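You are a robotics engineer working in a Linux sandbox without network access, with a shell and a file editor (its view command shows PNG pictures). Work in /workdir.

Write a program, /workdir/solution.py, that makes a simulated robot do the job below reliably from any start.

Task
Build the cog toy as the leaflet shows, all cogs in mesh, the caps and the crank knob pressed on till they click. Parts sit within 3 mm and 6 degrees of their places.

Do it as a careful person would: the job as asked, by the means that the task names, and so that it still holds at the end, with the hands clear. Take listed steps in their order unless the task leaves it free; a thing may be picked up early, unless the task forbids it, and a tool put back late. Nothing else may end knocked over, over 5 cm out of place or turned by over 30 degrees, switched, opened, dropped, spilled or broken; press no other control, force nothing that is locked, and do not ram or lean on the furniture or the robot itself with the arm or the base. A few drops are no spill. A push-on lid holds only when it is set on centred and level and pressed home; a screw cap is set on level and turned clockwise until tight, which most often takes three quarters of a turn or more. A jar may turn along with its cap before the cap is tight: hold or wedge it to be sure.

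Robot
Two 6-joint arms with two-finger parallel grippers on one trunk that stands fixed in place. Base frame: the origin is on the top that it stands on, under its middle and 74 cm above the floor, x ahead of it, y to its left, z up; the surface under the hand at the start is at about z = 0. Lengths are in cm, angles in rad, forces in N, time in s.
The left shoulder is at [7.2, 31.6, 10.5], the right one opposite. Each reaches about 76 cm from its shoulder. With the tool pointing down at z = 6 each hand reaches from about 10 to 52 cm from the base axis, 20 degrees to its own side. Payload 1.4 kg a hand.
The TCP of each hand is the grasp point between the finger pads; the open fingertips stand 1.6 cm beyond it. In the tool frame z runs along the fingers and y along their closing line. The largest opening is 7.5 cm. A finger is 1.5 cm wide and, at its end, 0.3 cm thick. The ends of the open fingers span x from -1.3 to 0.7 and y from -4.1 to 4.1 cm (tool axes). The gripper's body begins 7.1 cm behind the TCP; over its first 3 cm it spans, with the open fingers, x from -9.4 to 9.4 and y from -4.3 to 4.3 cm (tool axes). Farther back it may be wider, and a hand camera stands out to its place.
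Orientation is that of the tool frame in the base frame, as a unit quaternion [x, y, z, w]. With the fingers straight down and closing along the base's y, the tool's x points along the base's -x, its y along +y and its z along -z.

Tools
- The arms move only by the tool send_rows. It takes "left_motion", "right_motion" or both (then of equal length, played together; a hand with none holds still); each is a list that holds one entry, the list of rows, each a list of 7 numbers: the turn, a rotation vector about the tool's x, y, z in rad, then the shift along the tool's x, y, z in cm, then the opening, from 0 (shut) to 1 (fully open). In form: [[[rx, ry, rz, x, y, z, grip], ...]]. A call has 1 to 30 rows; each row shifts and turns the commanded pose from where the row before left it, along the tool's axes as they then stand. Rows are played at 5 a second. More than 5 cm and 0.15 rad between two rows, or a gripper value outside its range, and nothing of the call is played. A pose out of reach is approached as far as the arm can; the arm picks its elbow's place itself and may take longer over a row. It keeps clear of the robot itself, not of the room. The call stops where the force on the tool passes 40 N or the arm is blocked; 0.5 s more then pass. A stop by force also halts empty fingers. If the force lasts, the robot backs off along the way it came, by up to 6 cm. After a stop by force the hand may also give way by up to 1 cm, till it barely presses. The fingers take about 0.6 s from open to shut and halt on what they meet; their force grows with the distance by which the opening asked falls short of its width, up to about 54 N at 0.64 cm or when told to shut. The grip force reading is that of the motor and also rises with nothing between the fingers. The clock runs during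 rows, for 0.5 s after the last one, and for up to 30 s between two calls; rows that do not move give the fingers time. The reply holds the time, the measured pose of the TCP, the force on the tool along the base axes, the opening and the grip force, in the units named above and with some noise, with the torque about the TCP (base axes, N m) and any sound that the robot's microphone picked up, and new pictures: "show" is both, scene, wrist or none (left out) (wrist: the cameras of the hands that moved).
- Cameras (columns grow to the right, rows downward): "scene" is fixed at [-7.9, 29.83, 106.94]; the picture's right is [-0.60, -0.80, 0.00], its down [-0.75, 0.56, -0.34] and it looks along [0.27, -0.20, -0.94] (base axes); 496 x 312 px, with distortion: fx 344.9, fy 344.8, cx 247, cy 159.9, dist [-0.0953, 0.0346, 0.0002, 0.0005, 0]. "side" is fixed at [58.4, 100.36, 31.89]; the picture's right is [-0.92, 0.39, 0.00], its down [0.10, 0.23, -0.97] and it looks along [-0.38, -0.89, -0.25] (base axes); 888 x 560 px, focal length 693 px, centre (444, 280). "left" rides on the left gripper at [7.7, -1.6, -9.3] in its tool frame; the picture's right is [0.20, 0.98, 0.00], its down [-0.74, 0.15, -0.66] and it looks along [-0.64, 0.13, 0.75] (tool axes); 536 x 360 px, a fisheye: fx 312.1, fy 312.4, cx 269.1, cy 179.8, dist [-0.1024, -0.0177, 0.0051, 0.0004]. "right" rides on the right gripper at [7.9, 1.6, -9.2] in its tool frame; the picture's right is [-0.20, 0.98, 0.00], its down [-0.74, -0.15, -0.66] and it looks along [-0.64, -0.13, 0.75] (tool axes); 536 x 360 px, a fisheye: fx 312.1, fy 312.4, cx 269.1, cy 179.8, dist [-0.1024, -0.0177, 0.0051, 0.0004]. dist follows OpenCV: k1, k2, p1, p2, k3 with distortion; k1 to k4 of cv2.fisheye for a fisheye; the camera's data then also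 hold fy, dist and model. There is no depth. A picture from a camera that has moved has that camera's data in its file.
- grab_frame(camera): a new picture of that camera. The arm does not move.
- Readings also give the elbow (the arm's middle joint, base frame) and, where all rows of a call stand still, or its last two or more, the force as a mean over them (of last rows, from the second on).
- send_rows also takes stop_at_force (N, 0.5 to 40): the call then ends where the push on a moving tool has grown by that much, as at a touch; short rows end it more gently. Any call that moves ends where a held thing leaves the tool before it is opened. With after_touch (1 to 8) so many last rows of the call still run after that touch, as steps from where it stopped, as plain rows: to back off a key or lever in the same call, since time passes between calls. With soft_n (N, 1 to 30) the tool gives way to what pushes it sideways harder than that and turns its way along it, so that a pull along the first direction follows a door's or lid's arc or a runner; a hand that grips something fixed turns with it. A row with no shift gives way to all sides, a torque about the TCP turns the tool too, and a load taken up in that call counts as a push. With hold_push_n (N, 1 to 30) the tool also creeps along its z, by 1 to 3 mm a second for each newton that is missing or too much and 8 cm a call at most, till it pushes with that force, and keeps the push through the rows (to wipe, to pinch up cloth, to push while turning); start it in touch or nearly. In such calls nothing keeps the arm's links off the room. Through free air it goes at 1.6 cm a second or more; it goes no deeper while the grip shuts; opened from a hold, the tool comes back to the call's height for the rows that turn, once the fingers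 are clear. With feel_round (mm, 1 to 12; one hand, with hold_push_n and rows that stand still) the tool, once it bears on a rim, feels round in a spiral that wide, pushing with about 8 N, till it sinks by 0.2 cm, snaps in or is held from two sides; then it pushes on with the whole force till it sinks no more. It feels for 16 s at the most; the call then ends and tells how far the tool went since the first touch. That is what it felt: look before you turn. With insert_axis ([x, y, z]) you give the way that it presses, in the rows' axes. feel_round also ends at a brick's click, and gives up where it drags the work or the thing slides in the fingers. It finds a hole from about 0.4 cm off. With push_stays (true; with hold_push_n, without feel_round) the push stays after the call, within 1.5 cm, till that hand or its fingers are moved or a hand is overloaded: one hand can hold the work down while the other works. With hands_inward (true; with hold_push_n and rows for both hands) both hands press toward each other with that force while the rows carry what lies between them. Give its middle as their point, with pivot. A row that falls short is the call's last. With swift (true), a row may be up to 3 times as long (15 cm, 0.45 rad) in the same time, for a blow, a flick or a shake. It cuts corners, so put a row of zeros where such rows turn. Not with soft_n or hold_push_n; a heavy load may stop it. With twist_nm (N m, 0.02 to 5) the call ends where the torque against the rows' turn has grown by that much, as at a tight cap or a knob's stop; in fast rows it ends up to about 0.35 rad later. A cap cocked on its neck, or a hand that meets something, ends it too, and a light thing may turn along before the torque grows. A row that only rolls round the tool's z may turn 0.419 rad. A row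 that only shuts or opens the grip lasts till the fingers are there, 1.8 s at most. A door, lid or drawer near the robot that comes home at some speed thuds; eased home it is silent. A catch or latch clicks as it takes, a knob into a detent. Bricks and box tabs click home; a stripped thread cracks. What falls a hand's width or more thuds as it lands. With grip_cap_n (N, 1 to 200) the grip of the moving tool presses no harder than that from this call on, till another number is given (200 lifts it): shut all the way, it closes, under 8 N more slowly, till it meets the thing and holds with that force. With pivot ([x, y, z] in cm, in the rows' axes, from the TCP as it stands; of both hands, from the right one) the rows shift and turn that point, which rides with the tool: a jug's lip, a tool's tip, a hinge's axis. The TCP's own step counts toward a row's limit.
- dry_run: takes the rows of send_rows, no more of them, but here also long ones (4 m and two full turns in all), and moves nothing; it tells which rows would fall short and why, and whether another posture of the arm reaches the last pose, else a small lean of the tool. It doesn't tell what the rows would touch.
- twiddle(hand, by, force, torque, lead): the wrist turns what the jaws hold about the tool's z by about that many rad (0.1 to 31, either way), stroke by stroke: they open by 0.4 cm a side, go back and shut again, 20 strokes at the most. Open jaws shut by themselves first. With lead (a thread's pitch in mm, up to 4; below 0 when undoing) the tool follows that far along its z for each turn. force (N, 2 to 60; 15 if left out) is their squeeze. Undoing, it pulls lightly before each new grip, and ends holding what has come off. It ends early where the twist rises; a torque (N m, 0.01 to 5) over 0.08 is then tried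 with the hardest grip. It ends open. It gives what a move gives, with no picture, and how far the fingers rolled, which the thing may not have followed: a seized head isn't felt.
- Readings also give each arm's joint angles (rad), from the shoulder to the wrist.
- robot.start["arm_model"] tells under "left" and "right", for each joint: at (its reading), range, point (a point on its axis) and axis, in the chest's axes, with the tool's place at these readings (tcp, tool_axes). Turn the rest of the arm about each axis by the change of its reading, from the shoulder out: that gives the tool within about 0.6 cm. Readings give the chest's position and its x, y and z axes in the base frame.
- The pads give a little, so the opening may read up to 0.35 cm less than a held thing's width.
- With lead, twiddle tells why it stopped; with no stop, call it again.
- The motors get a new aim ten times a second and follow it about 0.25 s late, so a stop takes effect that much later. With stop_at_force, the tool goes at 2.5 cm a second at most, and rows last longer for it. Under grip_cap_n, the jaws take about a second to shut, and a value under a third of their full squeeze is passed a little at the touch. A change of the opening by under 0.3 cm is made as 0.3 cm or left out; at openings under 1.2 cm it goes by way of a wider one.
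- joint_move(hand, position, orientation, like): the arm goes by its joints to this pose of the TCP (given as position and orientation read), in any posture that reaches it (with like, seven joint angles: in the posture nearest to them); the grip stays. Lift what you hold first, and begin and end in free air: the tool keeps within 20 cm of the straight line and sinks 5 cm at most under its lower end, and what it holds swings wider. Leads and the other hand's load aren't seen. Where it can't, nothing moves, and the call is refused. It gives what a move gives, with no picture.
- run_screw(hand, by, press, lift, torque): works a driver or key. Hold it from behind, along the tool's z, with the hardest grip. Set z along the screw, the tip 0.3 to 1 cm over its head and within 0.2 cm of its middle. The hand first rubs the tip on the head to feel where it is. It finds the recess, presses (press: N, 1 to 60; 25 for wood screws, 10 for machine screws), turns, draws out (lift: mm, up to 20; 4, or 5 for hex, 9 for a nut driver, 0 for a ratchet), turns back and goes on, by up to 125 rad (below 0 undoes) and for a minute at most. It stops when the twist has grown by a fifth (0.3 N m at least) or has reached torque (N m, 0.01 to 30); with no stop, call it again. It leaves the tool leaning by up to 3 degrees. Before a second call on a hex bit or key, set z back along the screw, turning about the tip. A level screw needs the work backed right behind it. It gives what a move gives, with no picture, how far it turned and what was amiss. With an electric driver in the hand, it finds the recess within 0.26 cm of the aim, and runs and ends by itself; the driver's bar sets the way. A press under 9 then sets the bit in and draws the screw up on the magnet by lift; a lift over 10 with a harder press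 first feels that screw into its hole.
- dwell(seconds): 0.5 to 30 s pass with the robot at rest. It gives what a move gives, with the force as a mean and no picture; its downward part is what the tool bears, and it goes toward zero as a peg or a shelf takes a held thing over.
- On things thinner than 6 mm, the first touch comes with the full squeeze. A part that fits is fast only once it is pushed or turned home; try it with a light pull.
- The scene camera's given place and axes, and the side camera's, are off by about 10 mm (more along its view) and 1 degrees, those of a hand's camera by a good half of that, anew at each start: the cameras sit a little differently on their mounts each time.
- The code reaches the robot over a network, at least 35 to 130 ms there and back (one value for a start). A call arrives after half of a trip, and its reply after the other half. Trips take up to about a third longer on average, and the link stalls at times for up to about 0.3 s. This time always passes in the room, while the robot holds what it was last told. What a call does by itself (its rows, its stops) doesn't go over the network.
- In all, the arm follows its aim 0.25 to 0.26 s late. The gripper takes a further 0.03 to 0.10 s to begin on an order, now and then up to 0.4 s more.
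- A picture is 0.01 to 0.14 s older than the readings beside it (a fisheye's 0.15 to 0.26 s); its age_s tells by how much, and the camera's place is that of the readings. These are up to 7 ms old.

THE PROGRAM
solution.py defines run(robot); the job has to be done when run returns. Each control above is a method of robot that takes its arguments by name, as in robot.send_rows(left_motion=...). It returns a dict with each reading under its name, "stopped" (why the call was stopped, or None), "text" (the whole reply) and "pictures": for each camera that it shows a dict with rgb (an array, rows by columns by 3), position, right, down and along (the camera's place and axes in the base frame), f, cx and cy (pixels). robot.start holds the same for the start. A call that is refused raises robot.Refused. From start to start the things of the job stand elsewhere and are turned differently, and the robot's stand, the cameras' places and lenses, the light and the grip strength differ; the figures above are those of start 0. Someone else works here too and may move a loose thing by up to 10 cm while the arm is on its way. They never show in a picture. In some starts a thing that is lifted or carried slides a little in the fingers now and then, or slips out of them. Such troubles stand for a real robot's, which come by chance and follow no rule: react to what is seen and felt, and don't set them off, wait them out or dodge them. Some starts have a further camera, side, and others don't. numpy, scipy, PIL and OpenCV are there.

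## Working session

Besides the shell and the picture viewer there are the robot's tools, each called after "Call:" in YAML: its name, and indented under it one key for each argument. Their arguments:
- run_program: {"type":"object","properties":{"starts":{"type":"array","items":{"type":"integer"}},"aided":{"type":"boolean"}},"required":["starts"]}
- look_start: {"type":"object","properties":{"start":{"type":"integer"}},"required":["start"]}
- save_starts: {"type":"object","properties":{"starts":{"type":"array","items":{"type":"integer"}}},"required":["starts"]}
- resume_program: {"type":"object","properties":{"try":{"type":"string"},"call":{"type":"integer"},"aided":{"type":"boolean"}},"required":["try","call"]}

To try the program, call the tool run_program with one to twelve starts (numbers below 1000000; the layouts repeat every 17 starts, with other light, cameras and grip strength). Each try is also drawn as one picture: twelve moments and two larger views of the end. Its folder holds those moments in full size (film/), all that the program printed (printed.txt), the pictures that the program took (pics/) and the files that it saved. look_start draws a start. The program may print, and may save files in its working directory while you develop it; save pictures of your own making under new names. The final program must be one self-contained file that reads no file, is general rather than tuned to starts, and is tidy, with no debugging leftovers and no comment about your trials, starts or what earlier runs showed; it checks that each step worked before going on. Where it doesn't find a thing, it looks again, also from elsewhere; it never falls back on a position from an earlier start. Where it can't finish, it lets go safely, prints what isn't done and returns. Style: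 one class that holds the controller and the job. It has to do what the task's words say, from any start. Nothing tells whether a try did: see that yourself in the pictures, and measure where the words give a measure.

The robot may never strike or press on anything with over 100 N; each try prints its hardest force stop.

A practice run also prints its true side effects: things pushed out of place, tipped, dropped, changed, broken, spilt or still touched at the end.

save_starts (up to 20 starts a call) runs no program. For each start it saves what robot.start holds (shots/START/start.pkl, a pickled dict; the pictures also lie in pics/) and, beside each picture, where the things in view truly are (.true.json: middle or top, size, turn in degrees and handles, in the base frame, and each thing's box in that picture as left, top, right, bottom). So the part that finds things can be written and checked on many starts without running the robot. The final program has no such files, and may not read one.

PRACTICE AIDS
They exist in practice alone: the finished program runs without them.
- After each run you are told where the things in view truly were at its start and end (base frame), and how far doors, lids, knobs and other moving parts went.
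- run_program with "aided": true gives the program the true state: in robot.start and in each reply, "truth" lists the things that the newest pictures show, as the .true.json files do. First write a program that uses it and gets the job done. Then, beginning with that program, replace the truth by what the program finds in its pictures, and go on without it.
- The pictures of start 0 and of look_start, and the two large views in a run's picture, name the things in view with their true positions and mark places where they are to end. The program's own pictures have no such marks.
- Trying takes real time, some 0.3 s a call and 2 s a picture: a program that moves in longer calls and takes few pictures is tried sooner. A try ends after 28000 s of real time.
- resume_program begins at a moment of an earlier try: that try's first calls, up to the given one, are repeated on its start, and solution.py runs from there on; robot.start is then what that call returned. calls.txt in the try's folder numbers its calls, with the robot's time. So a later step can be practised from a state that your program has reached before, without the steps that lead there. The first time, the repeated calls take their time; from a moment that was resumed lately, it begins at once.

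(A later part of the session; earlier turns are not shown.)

View /workdir/runs/002_start2/film.png

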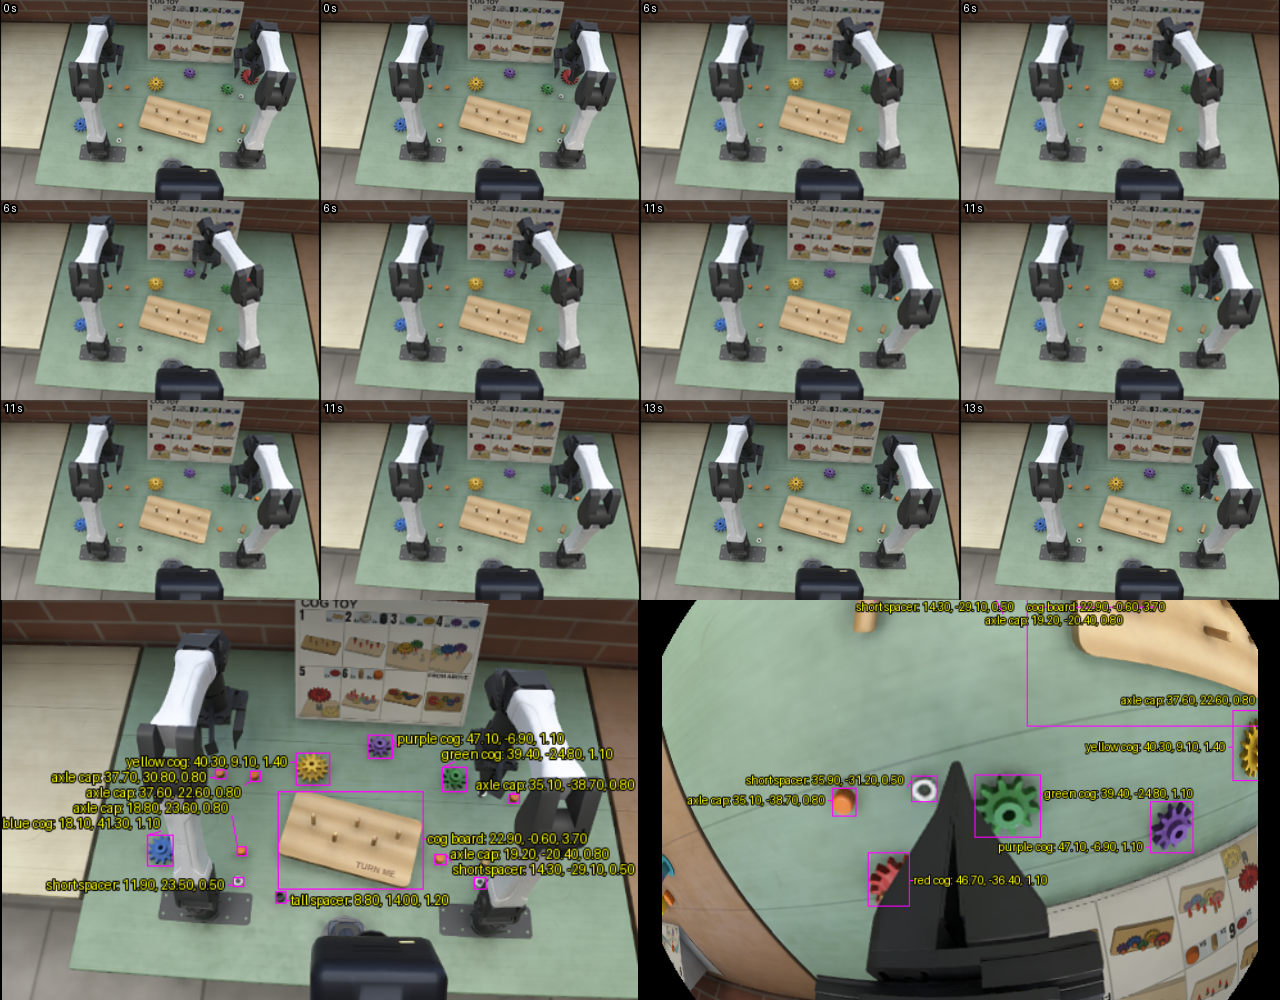

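```bash
mkdir -p /workdir/dev; cd /workdir/dev; cat > kin.py <<'EOF'
import numpy as np
from scipy.spatial.transform import Rotation as Rot
DOWN=np.array([[-1,0,0],[0,1,0],[0,0,-1.]])
def rot(axis,a):
    x,y,z=axis; K=np.array([[0,-z,y],[z,0,-x],[-y,x,0]])
    return np.eye(3)+np.sin(a)*K+(1-np.cos(a))*K@K
def Rx(a): return rot((1,0,0),a)
def Ry(a): return rot((0,1,0),a)
def Rz(a): return rot((0,0,1),a)
def logR(R): return Rot.from_matrix(R).as_rotvec()
class Arm:
    def __init__(s,start,h):
        m=start['arm_model'][h]; c=np.array(start['chest position'],float)
        s.idx=[i for i,a in enumerate(m['axis']) if np.linalg.norm(a)>0.5]
        s.at=np.array(m['at'])[s.idx]; s.rng=np.array(m['range'])[s.idx]
        s.pt=np.array(m['point'])[s.idx]+c
        ax=np.array(m['axis'])[s.idx]; s.ax=ax/np.linalg.norm(ax,axis=1)[:,None]
        s.tcp=np.array(m['tcp'])+c; s.R=Rot.from_matrix(np.array(m['tool_axes']).T).as_matrix()
    def fk(s,q,full=False):
        R=np.eye(3);t=np.zeros(3);P=[];A=[]
        for i in range(6):
            P.append(R@s.pt[i]+t);A.append(R@s.ax[i])
            Q=rot(s.ax[i],q[i]-s.at[i])
            t=t+R@(s.pt[i]-Q@s.pt[i]);R=R@Q
        if full: return R@s.tcp+t,R@s.R,np.array(P),np.array(A)
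        return R@s.tcp+t,R@s.R
    def ik(s,p,R,q0,it=40):
        q=np.array(q0,float)
        for k in range(it):
            pp,RR,P,A=s.fk(q,True)
            e=np.r_[(p-pp)/20,logR(R@RR.T)]
            if np.linalg.norm(e)<1e-5: break
            J=np.vstack([np.cross(A,pp-P).T/20,A.T])
            d=np.linalg.solve(J.T@J+1e-4*np.eye(6),J.T@e)
            q=q+d*min(1,0.4/np.abs(d).max())
        return q,np.linalg.norm(e)<1e-3
    def margin(s,q): return np.minimum(q-s.rng[:,0],s.rng[:,1]-q)
EOF
python3 -c "
from kin import *
import pickle
st=pickle.load(open('../shots/2/start.pkl','rb'))
a=Arm(st,'right')
print(a.fk(a.at))
print(a.fk(np.array([0.112, 0.44, 1.194, 1.506, 1.569, 0.11])))
np.set_printoptions(precision=2,suppress=True,linewidth=200)
print(a.fk(np.array([0,0,np.pi/2,np.pi/2,np.pi/2,0]),True))
for tilt in (-20,-10,0,10,20,30,45,60,90):
  print('tilt outward',tilt)
  for z in (1,4,8,10,12,15,20,25):
    ok=[]
    for r in range(2,75):
        q,o=a.ik(np.array([6+r,-30,z]),Ry(-np.radians(tilt))@DOWN,a.at)
        if o and a.margin(q).min()>0.02: ok.append(r)
    print('   z',z,(ok[0],ok[-1],len(ok)) if ok else None,end='')
  print()
"

```

```text
(array([ 39.89, -29.7 ,  12.18]), array([[-9.99842609e-01, -1.20258625e-03, -1.77005735e-02],
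       [-1.19727591e-03,  9.99999235e-01, -3.10603448e-04],
       [ 1.77009335e-02, -2.89362092e-04, -9.99843284e-01]]))
(array([ 39.46237693, -25.69913087,  14.80109152]), array([[-0.99999681, -0.0021611 ,  0.00130536],
       [-0.00215855,  0.99999576,  0.00195225],
       [-0.00130957,  0.00194942, -0.99999724]]))
(array([ 28.09, -29.98,  18.88]), array([[-1., -0., -0.],
       [-0.,  1., -0.],
       [ 0., -0., -1.]]), array([[  5.99, -29.98,   6.42],
       [  7.99, -29.98,  10.51],
       [  7.99, -29.97,  36.91],
       [ 32.49, -29.97,  42.91],
       [ 36.44, -29.98,  35.51],
       [ 32.49, -29.98,  31.98]]), array([[ 0.,  0.,  1.],
       [-0.,  1.,  0.],
       [-0.,  1., -0.],
       [-0.,  1.,  0.],
       [-1., -0.,  0.],
       [-0.,  0., -1.]]))
tilt outward -20
   z 1 (2, 35, 34)   z 4 (2, 33, 32)   z 8 (2, 28, 27)   z 10 (6, 23, 18)   z 12 None   z 15 None   z 20 None   z 25 None
tilt outward -10
   z 1 (2, 41, 40)   z 4 (2, 39, 38)   z 8 (2, 35, 34)   z 10 (5, 33, 29)   z 12 (8, 29, 22)   z 15 None   z 20 None   z 25 None
tilt outward 0
   z 1 (2, 46, 45)   z 4 (2, 45, 44)   z 8 (3, 42, 40)   z 10 (4, 40, 37)   z 12 (7, 38, 32)   z 15 (12, 33, 22)   z 20 None   z 25 None
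tilt outward 10
   z 1 (2, 51, 50)   z 4 (2, 50, 49)   z 8 (3, 48, 46)   z 10 (4, 47, 44)   z 12 (6, 45, 40)   z 15 (9, 42, 34)   z 20 (18, 33, 16)   z 25 None
tilt outward 20
   z 1 (2, 55, 54)   z 4 (2, 54, 53)   z 8 (3, 53, 51)   z 10 (4, 52, 49)   z 12 (5, 50, 46)   z 15 (7, 48, 42)   z 20 (12, 44, 33)   z 25 (22, 33, 12)
tilt outward 30
   z 1 (6, 60, 55)   z 4 (5, 59, 55)   z 8 (4, 57, 54)   z 10 (4, 56, 53)   z 12 (5, 55, 51)   z 15 (6, 53, 48)   z 20 (9, 50, 42)   z 25 (14, 45, 32)
tilt outward 45
   z 1 (14, 66, 53)   z 4 (12, 65, 54)   z 8 (9, 64, 56)   z 10 (8, 63, 56)   z 12 (5, 62, 58)   z 15 (4, 61, 58)   z 20 (6, 58, 53)   z 25 (8, 54, 47)
tilt outward 60
   z 1 (28, 71, 44)   z 4 (19, 71, 53)   z 8 (17, 70, 54)   z 10 (16, 69, 54)   z 12 (14, 69, 56)   z 15 (11, 68, 58)   z 20 (3, 65, 63)   z 25 (4, 62, 59)
tilt outward 90
   z 1 (52, 74, 23)   z 4 (48, 74, 27)   z 8 (38, 74, 37)   z 10 (35, 74, 40)   z 12 (33, 74, 42)   z 15 (24, 74, 48)   z 20 (22, 74, 53)   z 25 (18, 74, 57)
```

```bash
cd /workdir; cat > dev/base.py <<'EOF'
import sys; sys.path.insert(0,'/workdir/dev')
import numpy as np, pickle
from kin import *
np.set_printoptions(precision=2,suppress=True,linewidth=200)
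def pose(r,h):
    return np.array(r[h+'_position'],float), Rot.from_quat(r[h+'_orientation']).as_matrix()
def rows_to(p0,R0,p1,R1,grip,step=3.0,astep=0.12):
    rv=logR(R0.T@R1)
    n=max(1,int(np.ceil(max(np.linalg.norm(p1-p0)/step,np.linalg.norm(rv)/astep))))
    rows=[];R=R0
    for i in range(n):
        d=R.T@(p1-p0)/n
        rows.append([*map(float,rv/n),*map(float,d),grip])
        R=R@Rot.from_rotvec(rv/n).as_matrix()
    return rows
class B:
    def __init__(s,robot):
        s.robot=robot;s.r=robot.start;s.arm={h:Arm(robot.start,h) for h in('left','right')} if 'arm_model' in robot.start else None
        s.g={'left':1.,'right':1.};s.log=[]
    def ori(s,h,p,tilt=0,roll=0):
        b=s.arm[h].pt[0]; az=np.arctan2(p[1]-b[1],p[0]-b[0])
        return Rz(az)@Ry(-np.radians(tilt))@Rz(np.radians(roll))@DOWN
    def q(s,h): return np.array(s.r[h+'_joint angles'])[[0,1,3,4,5,6]]
    def rows(s,h,rows,**k):
        s.r=s.robot.send_rows(**{h+'_motion':[rows]},**k); return s.r
    def go(s,h,p1,R1,g=None,still=0,step=3.0,**k):
        if g is not None: s.g[h]=g
        p1=np.array(p1,float);p,R=pose(s.r,h)
        q,ok=s.arm[h].ik(p1,R1,s.q(h))
        if not ok or s.arm[h].margin(q).min()<0: print('unreachable',p1,q);return None
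        rows=rows_to(p,R,p1,R1,s.g[h],step)+[[0,0,0,0,0,0,s.g[h]]]*still
        s.rows(h,rows,**k)
        p,R=pose(s.r,h)
        print('cmd',p1,'err',p-p1,'dr',np.degrees(logR(R@R1.T)),s.r[h+'_force'],s.r['time'],s.r['stopped'],[l for l in s.r['text'].split('\n') if 'reach' in l])
        return s.r
    def snap(s,h,tag=None):
        r=s.robot.grab_frame(camera=h)
        s.log.append(dict(tag=tag,h=h,pic=r['pictures'][h],r={k:v for k,v in s.r.items() if k!='pictures'},g={k:v for k,v in r.items() if k!='pictures'}))
        return r
    def save(s): pickle.dump(s.log,open('log.pkl','wb'))
EOF
cat > solution.py <<'EOF'
import sys; sys.path.insert(0,'/workdir/dev')
from base import *
def run(robot):
    b=B(robot);h='right'
    for p,t in [((40,-20,16),25),((42,-10,18),40),((44,-17,10),40),((44,-9,10),40),((44,-1,10),40),((44,6,10),40),((49,6,19),45),((49,-1,19),45),((49,-9,19),45),((49,-17,19),45)]:
        b.go(h,p,Ry(-np.radians(t))@DOWN,1.0)
        r=b.snap(h)
    print(r['text'],r.keys())
    b.go(h,(35,-20,14),Ry(-.2)@DOWN)
    b.go(h,(35,-20,9),DOWN)
    for ax in (3,4,5):
        for sg,n in ((1,8),(-1,12),(1,4)):
            for i in range(n):
                row=[0,0,0,0,0,0,1.];row[ax]=0.1*sg
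                r=b.rows(h,[row]);print(ax,sg,r[h+'_position'],np.degrees(logR(pose(r,h)[1]@DOWN.T)),r[h+'_force'],r[h+'_joint angles'])
    b.save()
EOF
```

```text
(no output)
```

Call:
run_program:
  starts: [2]

```text
start 2: the program ran to its end; ended at 69 s after 93 calls; force stops 0; side effects: none; picture: runs/003_start2/film.png
truly, at the start (base frame, cm): cog board middle [22.9, -0.6, 3.7], turned -103.0 degrees; red cog middle [46.7, -36.4, 1.1], turned -103.0 degrees; tall spacer middle [8.8, 14.0, 1.2], turned -39.0 degrees; yellow cog middle [40.3, 9.1, 1.4], turned -106.0 degrees; short spacer middle [38.9, 36.5, 0.5], turned -115.0 degrees; green cog middle [39.4, -24.8, 1.1], turned 0.0 degrees; short spacer middle [11.9, 23.5, 0.5], turned 74.0 degrees; blue cog middle [18.1, 41.3, 1.1], turned 75.0 degrees; short spacer middle [14.3, -29.1, 0.5], turned 34.0 degrees; purple cog middle [47.1, -6.9, 1.1], turned -62.0 degrees; short spacer middle [35.9, -31.2, 0.5], turned 150.0 degrees; axle cap middle [37.7, 30.8, 0.8], turned 150.0 degrees; axle cap middle [18.8, 23.6, 0.8], turned 91.0 degrees; axle cap middle [37.6, 22.6, 0.8], turned 176.0 degrees; axle cap middle [35.1, -38.7, 0.8], turned 165.0 degrees; axle cap middle [19.2, -20.4, 0.8], turned -146.0 degrees
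truly, at the end (base frame, cm): cog board middle [22.9, -0.6, 3.7], turned -103.0 degrees; red cog middle [46.7, -36.4, 1.1], turned -103.0 degrees; tall spacer middle [8.8, 14.0, 1.2], turned -39.0 degrees; yellow cog middle [40.3, 9.1, 1.4], turned -106.0 degrees; short spacer middle [38.9, 36.5, 0.5], turned -115.0 degrees; green cog middle [39.4, -24.8, 1.1], turned 0.0 degrees; short spacer middle [11.9, 23.5, 0.5], turned 74.0 degrees; blue cog middle [18.1, 41.3, 1.1], turned 75.0 degrees; short spacer middle [14.3, -29.1, 0.5], turned 34.0 degrees; purple cog middle [47.1, -6.9, 1.1], turned -62.0 degrees; short spacer middle [35.9, -31.2, 0.5], turned 150.0 degrees; axle cap middle [37.7, 30.8, 0.8], turned 150.0 degrees; axle cap middle [18.8, 23.6, 0.8], turned 91.0 degrees; axle cap middle [37.6, 22.6, 0.8], turned 176.0 degrees; axle cap middle [35.1, -38.7, 0.8], turned 165.0 degrees; axle cap middle [19.2, -20.4, 0.8], turned -146.0 degrees
.2, -0.8] [0.288, 0.295, 0.0, 1.625, 1.229, 1.571, 0.29]
5 1 [34.77, -20.13, 8.94] [-0.11  0.34 -0.11] [-0.5, -0.2, 0.0] [0.288, 0.295, 0.0, 1.627, 1.225, 1.571, 0.29]
5 1 [34.7, -20.17, 8.8] [-0.11  0.46 -0.11] [-1.9, -0.5, -0.2] [0.288, 0.295, 0.0, 1.634, 1.222, 1.571, 0.29]
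5 1 [34.74, -20.16, 8.72] [-0.11  0.46 -0.11] [-0.6, -0.1, -0.1] [0.288, 0.295, 0.0, 1.637, 1.216, 1.571, 0.29]
5 1 [34.72, -20.19, 8.63] [-0.11  0.46 -0.11] [0.0, 0.9, -0.1] [0.288, 0.295, 0.0, 1.641, 1.213, 1.571, 0.29]
5 1 [34.71, -20.19, 8.56] [-0.11  0.46 -0.11] [-0.1, 0.6, 0.2] [0.288, 0.295, 0.0, 1.644, 1.21, 1.571, 0.29]
5 1 [34.69, -20.18, 8.46] [-0.11  0.46 -0.11] [-0.7, -0.7, 0.1] [0.288, 0.295, 0.0, 1.648, 1.206, 1.571, 0.29]
5 -1 [34.69, -20.18, 8.46] [-0.11  0.46 -0.11] [0.2, -0.6, 0.2] [0.288, 0.295, 0.0, 1.648, 1.206, 1.571, 0.29]
5 -1 [34.66, -20.22, 8.47] [-0.11  0.46 -0.23] [-1.2, -0.3, -1.1] [0.286, 0.295, 0.0, 1.646, 1.21, 1.571, 0.29]
5 -1 [34.65, -20.18, 8.49] [-0.11  0.46 -0.11] [-1.1, -0.3, -1.4] [0.288, 0.295, 0.0, 1.646, 1.21, 1.571, 0.29]
5 -1 [34.65, -20.21, 8.56] [-0.11  0.46 -0.11] [-0.4, -1.1, -0.5] [0.288, 0.295, 0.0, 1.644, 1.211, 1.571, 0.29]
5 -1 [34.65, -20.15, 8.71] [-0.11  0.46 -0.11] [1.1, 0.4, -0.5] [0.29, 0.295, 0.0, 1.639, 1.216, 1.571, 0.291]
5 -1 [34.67, -20.18, 8.75] [-0.11  0.46 -0.11] [-0.4, 0.4, -0.2] [0.288, 0.295, 0.0, 1.637, 1.218, 1.571, 0.29]
5 -1 [34.72, -20.2, 8.86] [-0.11  0.46 -0.23] [-1.9, -0.5, -0.7] [0.286, 0.295, 0.0, 1.632, 1.223, 1.571, 0.29]
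5 -1 [34.71, -20.17, 8.91] [-0.11  0.46 -0.11] [-0.7, -0.6, -0.5] [0.288, 0.295, 0.0, 1.63, 1.225, 1.571, 0.29]
5 -1 [34.71, -20.18, 9.04] [-0.11  0.46 -0.11] [-0.4, 0.0, 0.6] [0.288, 0.295, 0.0, 1.625, 1.23, 1.571, 0.29]
5 -1 [34.76, -20.16, 9.19] [-0.11  0.46 -0.11] [-0.5, 0.6, -0.9] [0.288, 0.295, 0.0, 1.618, 1.236, 1.571, 0.29]
5 -1 [34.75, -20.16, 9.26] [-0.11  0.46 -0.11] [0.0, -0.3, -0.6] [0.288, 0.295, 0.0, 1.616, 1.239, 1.571, 0.29]
5 -1 [34.73, -20.17, 9.31] [-0.11  0.46 -0.11] [-0.1, 0.2, -0.4] [0.288, 0.295, 0.0, 1.614, 1.243, 1.571, 0.29]
5 1 [34.75, -20.16, 9.29] [-0.11  0.46 -0.11] [-0.1, 0.3, -0.1] [0.288, 0.295, 0.0, 1.614, 1.241, 1.571, 0.29]
5 1 [34.76, -20.15, 9.28] [-0.11  0.46 -0.11] [-0.1, 0.2, 0.0] [0.288, 0.295, 0.0, 1.614, 1.241, 1.571, 0.29]
5 1 [34.79, -20.14, 9.26] [-0.11  0.46 -0.11] [0.0, 0.7, 0.4] [0.288, 0.295, 0.0, 1.614, 1.239, 1.571, 0.29]
5 1 [34.79, -20.14, 9.19] [-0.11  0.34 -0.11] [0.1, 0.0, 0.7] [0.288, 0.295, 0.0, 1.618, 1.234, 1.571, 0.29]
```

```bash
cd /workdir; cut -c1-170 runs/003_start2/printed.txt | head -90; python3 -c "
import pickle,cv2,numpy as np
L=pickle.load(open('runs/003_start2/log.pkl','rb'))
ims=[cv2.rotate(l['pic']['rgb'][...,::-1],cv2.ROTATE_180) for l in L]+[np.zeros((360,536,3),np.uint8)]*2
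cv2.imwrite('v/a.png',np.vstack([np.hstack(ims[j:j+3]) for j in range(0,12,3)]))
"
```

```text
cmd [ 40. -20.  16.] err [-0.02 -0.02 -0.13] dr [ 0.02  0.76 -0.11] [0.9, 0.6, 0.9] 1.4 None []
cmd [ 42. -10.  18.] err [-0.22 -0.12  0.07] dr [-0.04 -0.35  0.11] [-1.5, -2.0, -1.9] 2.8 None []
cmd [ 44. -17.  10.] err [0.16 0.21 0.25] dr [-0.28 -0.6  -0.23] [-0.6, 0.2, 0.5] 4.2 None []
cmd [44. -9. 10.] err [ 0.   -0.18  0.02] dr [ 0.4  -0.24 -0.1 ] [-0.2, -0.7, 0.0] 5.4 None []
cmd [44. -1. 10.] err [ 0.11 -0.01 -0.05] dr [0.18 0.23 0.19] [-0.9, -2.2, -0.5] 6.6 None []
cmd [44.  6. 10.] err [-0.11 -0.02 -0.01] dr [-0.08  0.23  0.22] [-2.4, -2.5, -0.6] 7.8 None []
unreachable [49.  6. 19.] [0.81 0.98 0.24 1.32 2.11 0.64]
cmd [49. -1. 19.] err [-0.03  0.34 -0.59] dr [-0.53  0.44 -0.22] [-1.1, 0.1, -1.0] 9.5 None []
cmd [49. -9. 19.] err [-0.02  0.04  0.22] dr [-0.02 -0.03 -0.26] [1.2, 1.7, 1.1] 10.7 None []
cmd [ 49. -17.  19.] err [ 0.09 -0.01  0.04] dr [-0.04 -0.39  0.11] [1.1, 0.6, -0.1] 11.9 None []
taken dict_keys(['stopped', 'text', 'taken', 'pictures'])
cmd [ 35. -20.  14.] err [ 0.31 -0.1  -0.01] dr [ 0.3  -0.47  0.49] [0.7, 0.9, 0.7] 13.7 None []
cmd [ 35. -20.   9.] err [-0.35 -0.11  0.15] dr [0.11 0.11 0.  ] [-3.2, -1.3, 0.1] 14.7 None []
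3 1 [34.74, -20.05, 9.17] [ 0.11 -0.11  0.  ] [0.3, -1.1, -0.7] [0.291, 0.286, 0.0, 1.628, 1.225, 1.571, 0.291]
3 1 [34.74, -20.03, 9.17] [ 0.11 -0.11  0.  ] [-0.7, -0.7, 0.5] [0.291, 0.286, 0.0, 1.628, 1.225, 1.571, 0.291]
3 1 [34.62, -20.04, 9.12] [0.   0.11 0.  ] [0.4, 0.8, -0.3] [0.293, 0.286, 0.0, 1.632, 1.225, 1.571, 0.291]
3 1 [34.46, -20.06, 9.03] [-0.11  0.34  0.11] [1.6, 0.3, -0.4] [0.293, 0.284, 0.0, 1.637, 1.225, 1.571, 0.291]
3 1 [34.41, -20.1, 9.0] [-0.11  0.46  0.11] [0.4, 0.4, -0.8] [0.293, 0.283, 0.0, 1.641, 1.225, 1.571, 0.291]
3 1 [34.26, -20.04, 9.03] [-0.11  0.46  0.  ] [1.7, 0.4, 0.2] [0.297, 0.279, 0.0, 1.646, 1.225, 1.571, 0.295]
3 1 [34.16, -20.12, 9.02] [-0.11  0.46  0.  ] [1.1, 0.9, 0.1] [0.295, 0.276, 0.0, 1.649, 1.225, 1.571, 0.295]
3 1 [34.03, -20.11, 9.01] [-0.11  0.57 -0.11] [0.8, 0.5, -0.3] [0.295, 0.272, 0.0, 1.655, 1.225, 1.571, 0.297]
3 -1 [34.02, -20.12, 9.0] [-0.23  0.57 -0.11] [-0.2, 0.0, 0.4] [0.295, 0.272, 0.0, 1.655, 1.225, 1.571, 0.297]
3 -1 [34.04, -20.15, 9.01] [-0.11  0.57 -0.11] [-0.3, -0.9, 0.0] [0.295, 0.272, 0.0, 1.655, 1.225, 1.571, 0.297]
3 -1 [34.17, -20.12, 9.11] [-0.11  0.34 -0.11] [-1.7, -1.1, -0.5] [0.293, 0.274, 0.0, 1.649, 1.225, 1.571, 0.295]
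3 -1 [34.19, -20.15, 9.11] [-0.11  0.34 -0.23] [-0.7, -0.7, -0.5] [0.293, 0.274, 0.0, 1.649, 1.225, 1.571, 0.295]
3 -1 [34.35, -20.09, 9.13] [ 0.    0.23 -0.11] [-1.6, -1.0, -0.1] [0.293, 0.278, 0.0, 1.642, 1.225, 1.571, 0.295]
3 -1 [34.45, -20.14, 9.15] [ 0.    0.23 -0.23] [-1.6, -0.3, 0.0] [0.291, 0.279, 0.0, 1.639, 1.227, 1.571, 0.295]
3 -1 [34.54, -20.1, 9.19] [ 0.    0.11 -0.23] [0.6, 0.2, 0.6] [0.291, 0.283, 0.0, 1.634, 1.229, 1.571, 0.295]
3 -1 [34.65, -20.07, 9.18] [ 0.    0.23 -0.23] [-0.9, -1.7, 0.2] [0.291, 0.288, 0.0, 1.627, 1.23, 1.571, 0.295]
3 -1 [34.73, -20.05, 9.15] [ 0.    0.23 -0.23] [-0.7, 0.1, 0.0] [0.291, 0.291, 0.0, 1.625, 1.229, 1.571, 0.295]
3 -1 [34.89, -20.01, 9.18] [ 0.    0.23 -0.23] [-0.6, 0.3, 0.0] [0.29, 0.297, 0.0, 1.616, 1.23, 1.571, 0.295]
3 -1 [34.98, -20.05, 9.18] [ 0.    0.23 -0.23] [-1.1, 0.1, 0.1] [0.29, 0.3, 0.0, 1.613, 1.232, 1.571, 0.293]
3 -1 [35.05, -20.0, 9.14] [ 0.    0.23 -0.23] [-2.2, -0.9, 0.0] [0.29, 0.304, 0.0, 1.607, 1.234, 1.571, 0.293]
3 1 [35.07, -20.02, 9.15] [ 0.    0.23 -0.23] [-0.6, -0.3, -0.6] [0.288, 0.304, 0.0, 1.607, 1.234, 1.571, 0.291]
3 1 [34.99, -20.05, 9.09] [-0.11  0.34 -0.23] [1.5, 1.3, -0.6] [0.288, 0.302, 0.0, 1.611, 1.232, 1.571, 0.291]
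3 1 [34.94, -20.07, 9.04] [-0.11  0.46 -0.23] [2.4, 0.9, -0.6] [0.288, 0.302, 0.0, 1.614, 1.232, 1.571, 0.291]
3 1 [34.76, -20.07, 9.03] [-0.11  0.57 -0.11] [1.0, 0.4, 0.8] [0.29, 0.3, 0.0, 1.618, 1.234, 1.571, 0.293]
4 1 [34.76, -20.07, 9.02] [-0.11  0.57 -0.11] [0.9, 1.2, -1.1] [0.29, 0.3, 0.0, 1.618, 1.234, 1.571, 0.293]
4 1 [34.74, -19.94, 9.02] [-0.23  0.57 -0.11] [-0.8, 0.3, -0.2] [0.293, 0.3, 0.0, 1.618, 1.234, 1.571, 0.295]
4 1 [34.73, -19.89, 9.03] [-0.11  0.57 -0.11] [-0.1, 0.4, -0.5] [0.295, 0.3, 0.0, 1.618, 1.234, 1.571, 0.297]
4 1 [34.72, -19.83, 9.03] [-0.11  0.57 -0.11] [0.5, -0.5, -0.9] [0.297, 0.3, 0.0, 1.618, 1.234, 1.571, 0.298]
4 1 [34.68, -19.7, 9.04] [-0.11  0.57 -0.11] [-0.7, 0.2, -0.6] [0.3, 0.3, 0.0, 1.618, 1.234, 1.571, 0.304]
4 1 [34.7, -19.64, 9.05] [-0.11  0.46 -0.11] [0.1, -0.8, -0.6] [0.302, 0.3, 0.0, 1.618, 1.232, 1.571, 0.305]
4 1 [34.68, -19.48, 9.03] [-0.11  0.46 -0.11] [1.5, -0.4, 0.0] [0.307, 0.3, 0.0, 1.618, 1.232, 1.569, 0.309]
4 1 [34.66, -19.48, 9.03] [-0.11  0.46 -0.11] [-0.4, -0.2, -0.3] [0.307, 0.3, 0.0, 1.616, 1.232, 1.569, 0.309]
4 -1 [34.67, -19.5, 9.04] [-0.11  0.46 -0.23] [-0.2, 0.2, 1.4] [0.307, 0.3, 0.0, 1.616, 1.232, 1.569, 0.309]
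4 -1 [34.69, -19.6, 9.06] [-0.11  0.46 -0.34] [-1.0, -0.9, -0.4] [0.304, 0.3, 0.0, 1.616, 1.234, 1.569, 0.309]
4 -1 [34.68, -19.55, 9.06] [-0.11  0.46 -0.23] [0.8, -0.4, -0.1] [0.305, 0.3, 0.0, 1.616, 1.232, 1.569, 0.309]
4 -1 [34.69, -19.63, 9.07] [-0.11  0.46 -0.34] [-0.4, -0.1, 0.3] [0.302, 0.3, 0.0, 1.616, 1.234, 1.571, 0.307]
4 -1 [34.73, -19.65, 9.05] [-0.11  0.46 -0.34] [0.7, -0.3, 1.5] [0.302, 0.3, 0.0, 1.616, 1.232, 1.571, 0.305]
4 -1 [34.74, -19.78, 9.06] [-0.11  0.46 -0.34] [0.1, 0.1, 0.2] [0.298, 0.3, 0.0, 1.616, 1.234, 1.571, 0.302]
4 -1 [34.78, -19.9, 9.08] [-0.11  0.46 -0.34] [0.1, 0.3, 0.1] [0.295, 0.3, 0.0, 1.616, 1.234, 1.571, 0.298]
4 -1 [34.75, -19.96, 9.07] [-0.11  0.57 -0.23] [-0.3, -0.8, 0.9] [0.293, 0.298, 0.0, 1.618, 1.234, 1.571, 0.297]
4 -1 [34.73, -20.1, 9.07] [-0.11  0.46 -0.23] [1.4, 1.0, 0.6] [0.29, 0.297, 0.0, 1.621, 1.232, 1.571, 0.293]
4 -1 [34.76, -20.23, 9.06] [-0.11  0.57 -0.23] [0.5, 0.4, 0.3] [0.286, 0.297, 0.0, 1.621, 1.234, 1.571, 0.29]
4 -1 [34.76, -20.23, 9.06] [-0.11  0.46 -0.23] [0.7, -0.3, 0.7] [0.286, 0.297, 0.0, 1.621, 1.234, 1.571, 0.29]
4 -1 [34.71, -20.38, 9.06] [-0.23  0.57 -0.23] [-1.3, -0.5, -0.9] [0.283, 0.295, 0.0, 1.625, 1.234, 1.571, 0.286]
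4 1 [34.72, -20.37, 9.07] [-0.11  0.57 -0.23] [0.7, 0.2, -0.4] [0.283, 0.295, 0.0, 1.625, 1.234, 1.571, 0.286]
4 1 [34.7, -20.3, 9.08] [-0.11  0.57 -0.11] [0.1, 0.2, 0.2] [0.284, 0.295, 0.0, 1.625, 1.234, 1.571, 0.286]
4 1 [34.69, -20.27, 9.08] [-0.11  0.57 -0.11] [0.8, -0.1, 0.2] [0.284, 0.295, 0.0, 1.625, 1.234, 1.571, 0.286]
4 1 [34.68, -20.23, 9.07] [-0.23  0.57 -0.11] [-1.4, 0.1, -1.2] [0.286, 0.295, 0.0, 1.623, 1.234, 1.571, 0.288]
5 1 [34.75, -20.15, 9.03] [-0.11  0.46 -0.11] [0.3, -0.1, 0.5] [0.288, 0.295, 0.0, 1.625, 1.229, 1.571, 0.29]
5 1 [34.74, -20.17, 9.04] [-0.11  0.46 -0.11] [-0.2, 0.2, -0.8] [0.288, 0.295, 0.0, 1.625, 1.229, 1.571, 0.29]
5 1 [34.77, -20.13, 8.94] [-0.11  0.34 -0.11] [-0.5, -0.2, 0.0] [0.288, 0.295, 0.0, 1.627, 1.225, 1.571, 0.29]
5 1 [34.7, -20.17, 8.8] [-0.11  0.46 -0.11] [-1.9, -0.5, -0.2] [0.288, 0.295, 0.0, 1.634, 1.222, 1.571, 0.29]
5 1 [34.74, -20.16, 8.72] [-0.11  0.46 -0.11] [-0.6, -0.1, -0.1] [0.288, 0.295, 0.0, 1.637, 1.216, 1.571, 0.29]
5 1 [34.72, -20.19, 8.63] [-0.11  0.46 -0.11] [0.0, 0.9, -0.1] [0.288, 0.295, 0.0, 1.641, 1.213, 1.571, 0.29]
5 1 [34.71, -20.19, 8.56] [-0.11  0.46 -0.11] [-0.1, 0.6, 0.2] [0.288, 0.295, 0.0, 1.644, 1.21, 1.571, 0.29]
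5 1 [34.69, -20.18, 8.46] [-0.11  0.46 -0.11] [-0.7, -0.7, 0.1] [0.288, 0.295, 0.0, 1.648, 1.206, 1.571, 0.29]
5 -1 [34.69, -20.18, 8.46] [-0.11  0.46 -0.11] [0.2, -0.6, 0.2] [0.288, 0.295, 0.0, 1.648, 1.206, 1.571, 0.29]
5 -1 [34.66, -20.22, 8.47] [-0.11  0.46 -0.23] [-1.2, -0.3, -1.1] [0.286, 0.295, 0.0, 1.646, 1.21, 1.571, 0.29]
5 -1 [34.65, -20.18, 8.49] [-0.11  0.46 -0.11] [-1.1, -0.3, -1.4] [0.288, 0.295, 0.0, 1.646, 1.21, 1.571, 0.29]
5 -1 [34.65, -20.21, 8.56] [-0.11  0.46 -0.11] [-0.4, -1.1, -0.5] [0.288, 0.295, 0.0, 1.644, 1.211, 1.571, 0.29]
5 -1 [34.65, -20.15, 8.71] [-0.11  0.46 -0.11] [1.1, 0.4, -0.5] [0.29, 0.295, 0.0, 1.639, 1.216, 1.571, 0.291]
5 -1 [34.67, -20.18, 8.75] [-0.11  0.46 -0.11] [-0.4, 0.4, -0.2] [0.288, 0.295, 0.0, 1.637, 1.218, 1.571, 0.29]
5 -1 [34.72, -20.2, 8.86] [-0.11  0.46 -0.23] [-1.9, -0.5, -0.7] [0.286, 0.295, 0.0, 1.632, 1.223, 1.571, 0.29]
5 -1 [34.71, -20.17, 8.91] [-0.11  0.46 -0.11] [-0.7, -0.6, -0.5] [0.288, 0.295, 0.0, 1.63, 1.225, 1.571, 0.29]
5 -1 [34.71, -20.18, 9.04] [-0.11  0.46 -0.11] [-0.4, 0.0, 0.6] [0.288, 0.295, 0.0, 1.625, 1.23, 1.571, 0.29]
5 -1 [34.76, -20.16, 9.19] [-0.11  0.46 -0.11] [-0.5, 0.6, -0.9] [0.288, 0.295, 0.0, 1.618, 1.236, 1.571, 0.29]
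5 -1 [34.75, -20.16, 9.26] [-0.11  0.46 -0.11] [0.0, -0.3, -0.6] [0.288, 0.295, 0.0, 1.616, 1.239, 1.571, 0.29]
5 -1 [34.73, -20.17, 9.31] [-0.11  0.46 -0.11] [-0.1, 0.2, -0.4] [0.288, 0.295, 0.0, 1.614, 1.243, 1.571, 0.29]
5 1 [34.75, -20.16, 9.29] [-0.11  0.46 -0.11] [-0.1, 0.3, -0.1] [0.288, 0.295, 0.0, 1.614, 1.241, 1.571, 0.29]
5 1 [34.76, -20.15, 9.28] [-0.11  0.46 -0.11] [-0.1, 0.2, 0.0] [0.288, 0.295, 0.0, 1.614, 1.241, 1.571, 0.29]
5 1 [34.79, -20.14, 9.26] [-0.11  0.46 -0.11] [0.0, 0.7, 0.4] [0.288, 0.295, 0.0, 1.614, 1.239, 1.571, 0.29]
5 1 [34.79, -20.14, 9.19] [-0.11  0.34 -0.11] [0.1, 0.0, 0.7] [0.288, 0.295, 0.0, 1.618, 1.234, 1.571, 0.29]
```

View /workdir/v/a.png

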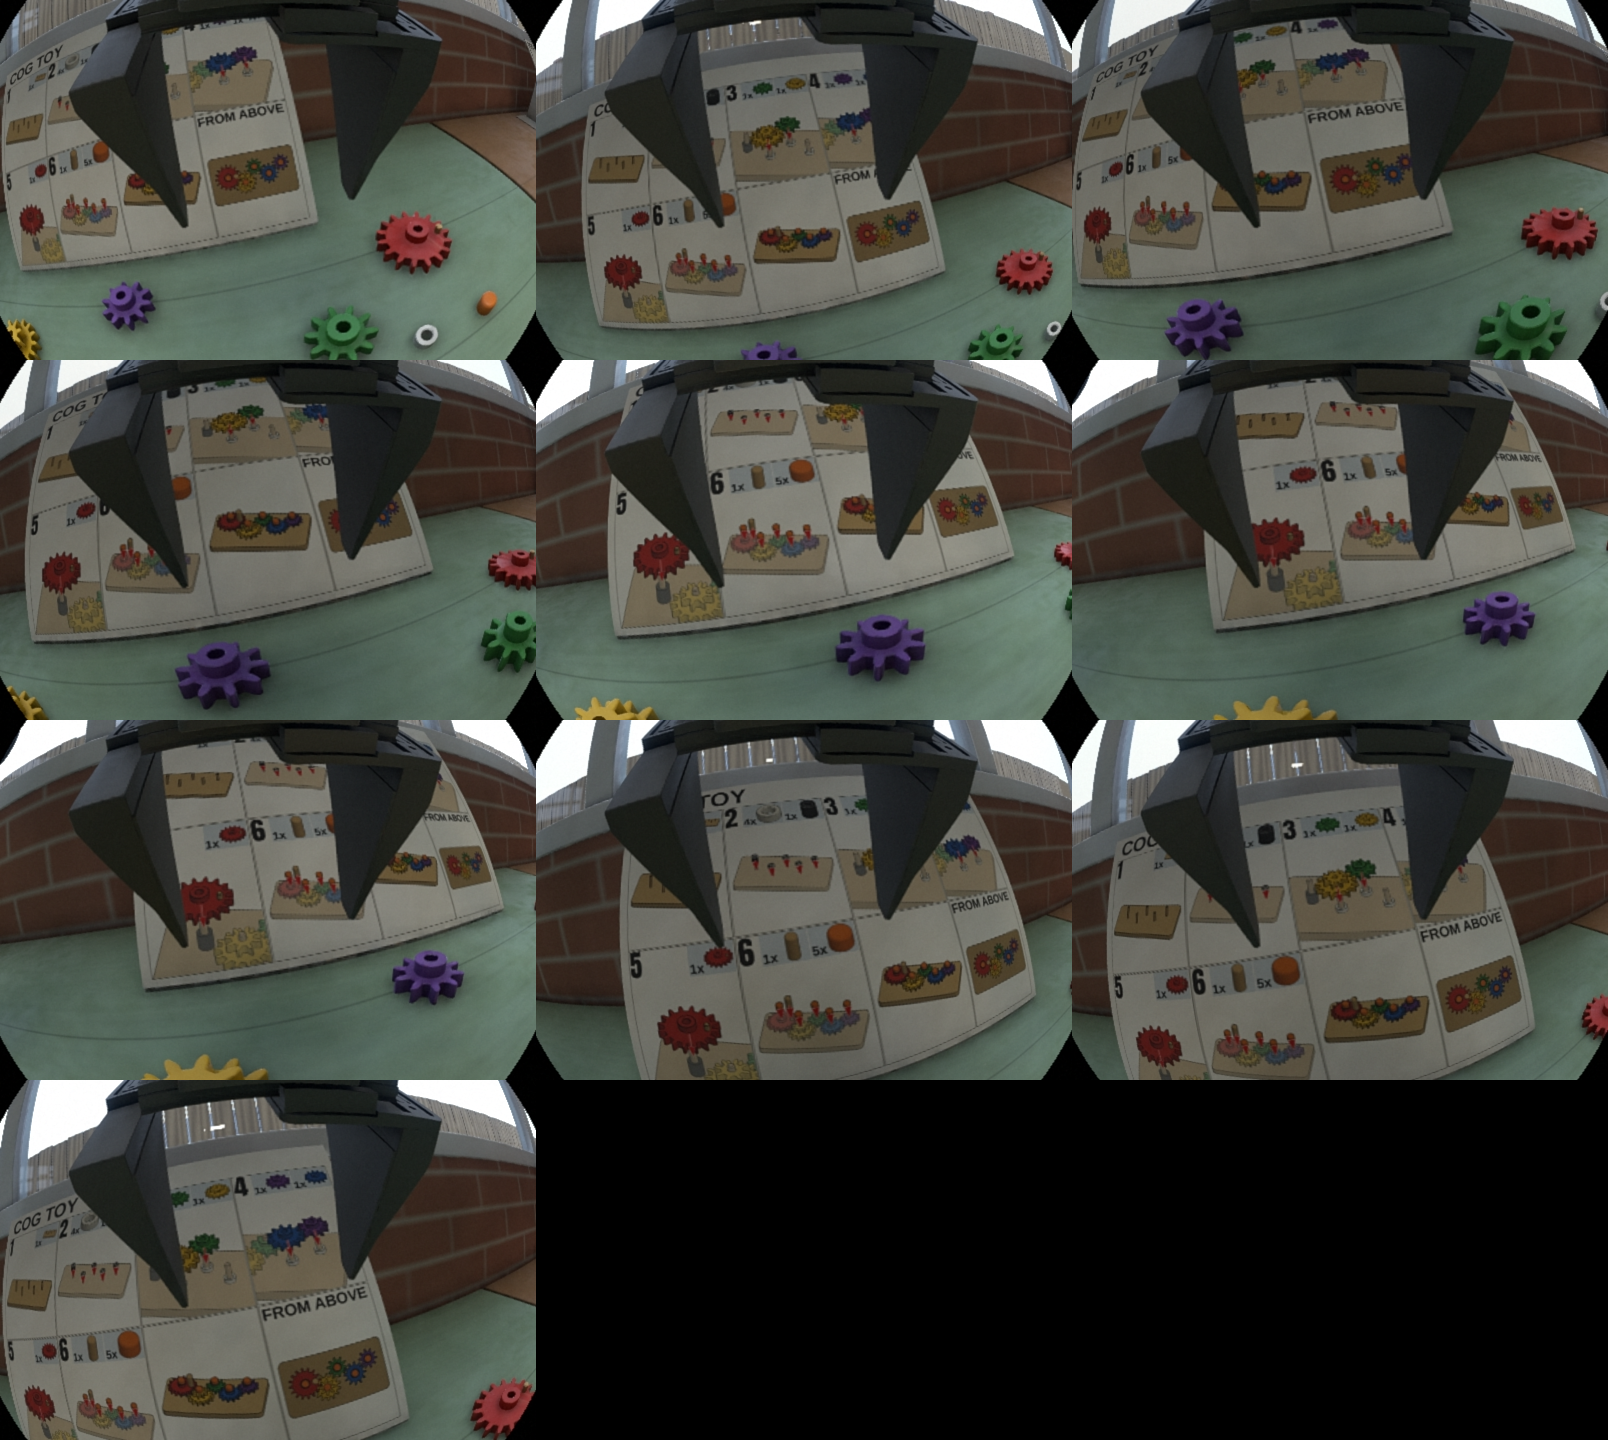

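```bash
cd /workdir; python3 -c "
import pickle,cv2,numpy as np
L=pickle.load(open('runs/003_start2/log.pkl','rb'))
ims=[cv2.rotate(l['pic']['rgb'][...,::-1],cv2.ROTATE_180) for l in L]
def z(i,x,y,w=160,h=120):
    c=ims[i][y:y+h,x:x+w].astype(float); c=np.clip(c*1.7,0,255).astype(np.uint8)
    return cv2.resize(c,None,fx=3.2,fy=3.2,interpolation=cv2.INTER_CUBIC)
a=[z(7,170,70),z(8,200,90),z(9,220,90),z(6,130,140),z(7,190,220),z(9,250,225),z(9,140,230),z(4,170,100),z(5,140,150)]
cv2.imwrite('v/a.png',np.vstack([np.hstack(a[j:j+3]) for j in range(0,9,3)]))
"
```

```text
(no output)
```

View /workdir/v/a.png

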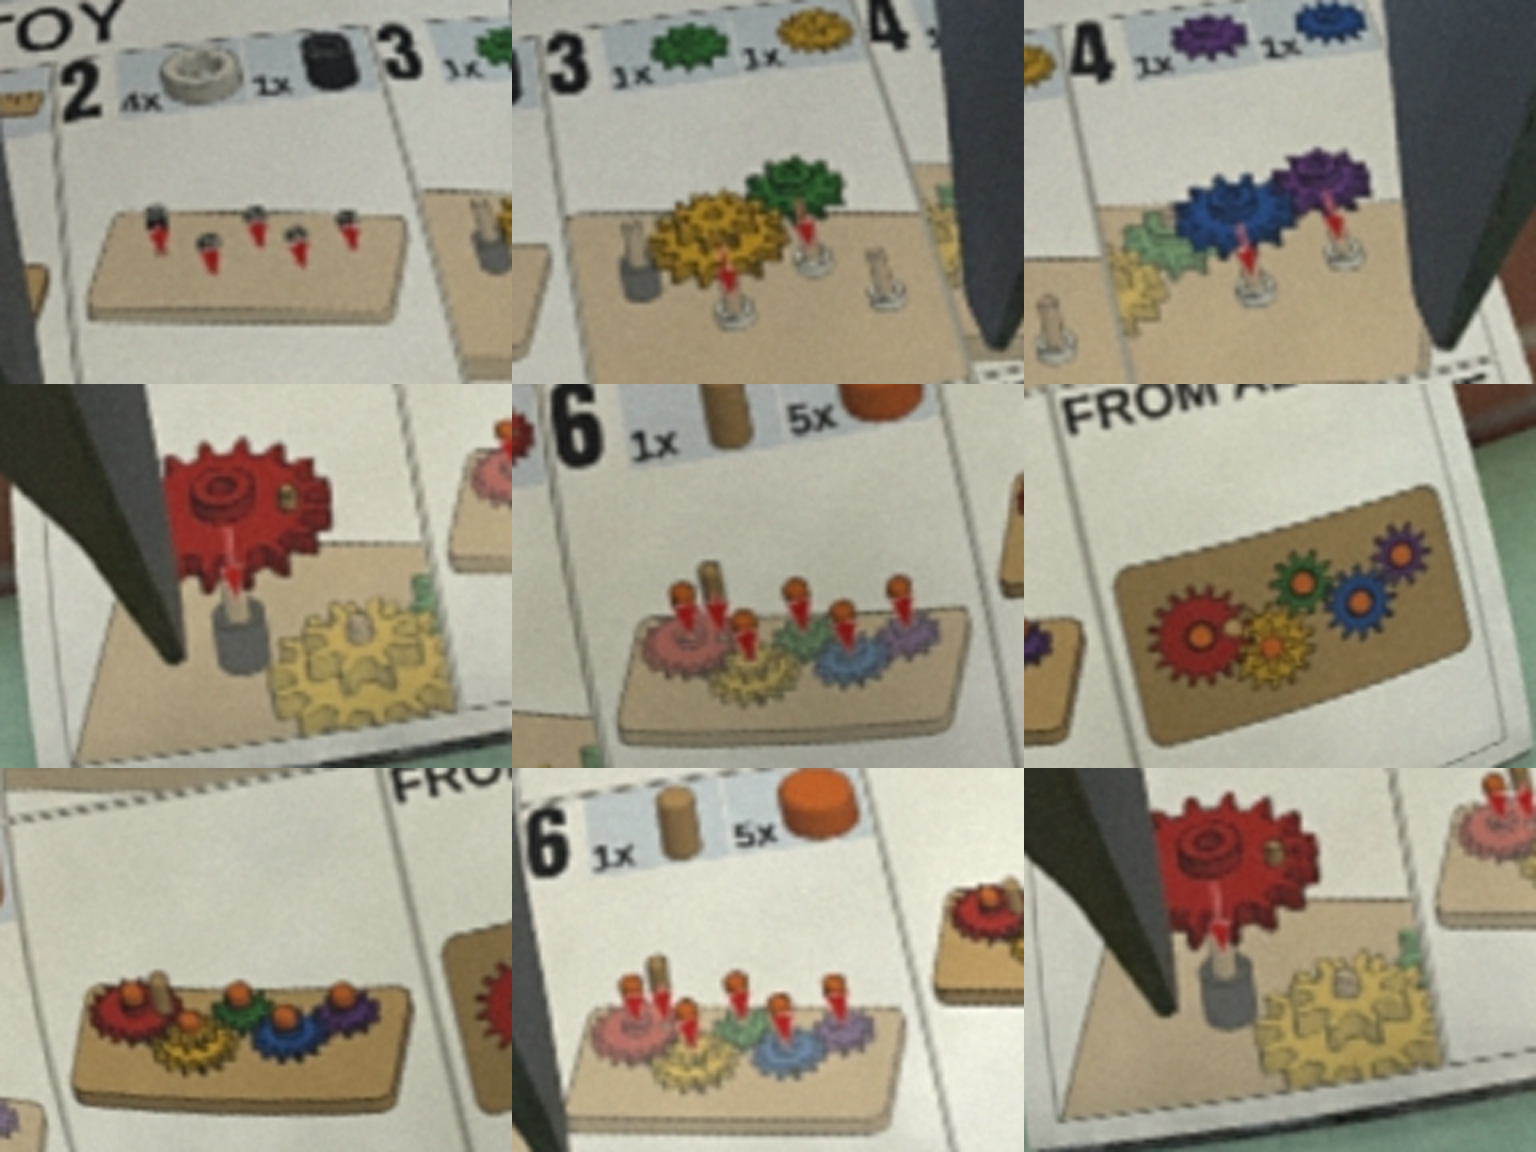

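```bash
cd /workdir
cat > solution.py <<'EOF'
import sys; sys.path.insert(0,'/workdir/dev')
from base import *
def run(robot):
    b=B(robot)
    rng=np.random.default_rng(0)
    T={t['name']:t for t in robot.start['truth']}
    c=np.array(T['cog board']['centre'])
    for h in ('right','left'):
        base=b.arm[h].pt[0]; u=(c-base)[:2]; u/=np.linalg.norm(u); v=np.array([-u[1],u[0]])
        n=0
        while n<22:
            xy=c[:2]+u*rng.uniform(-12,6)+v*rng.uniform(-7,7)
            p=np.r_[xy,rng.uniform(11.5,16)]
            R=b.ori(h,p,rng.uniform(-8,15),rng.uniform(-40,40))
            q,ok=b.arm[h].ik(p,R,b.q(h))
            if not ok or b.arm[h].margin(q).min()<0.06: continue
            b.go(h,p,R,1.0,still=1); b.snap(h,'board'); n+=1
        p=base+[25,0,0];p[2]=13
        b.go(h,p,b.ori(h,p),still=1); b.snap(h,'home')
    for name,h in (('red cog','right'),('green cog','right'),('yellow cog','left'),('blue cog','left')):
        c=np.array(T[name]['centre']);base=b.arm[h].pt[0]; u=(c-base)[:2]; u/=np.linalg.norm(u)
        for back,z,t in ((6,9,0),(6,5,-5),(3,5.5,0),(8,4.5,15)):
            p=np.r_[c[:2]-u*back,z]
            if b.go(h,p,b.ori(h,p,t),still=1): b.snap(h,name)
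        p[2]=12;b.go(h,p,b.ori(h,p,15))
    b.save()
EOF
```

```text
(no output)
```

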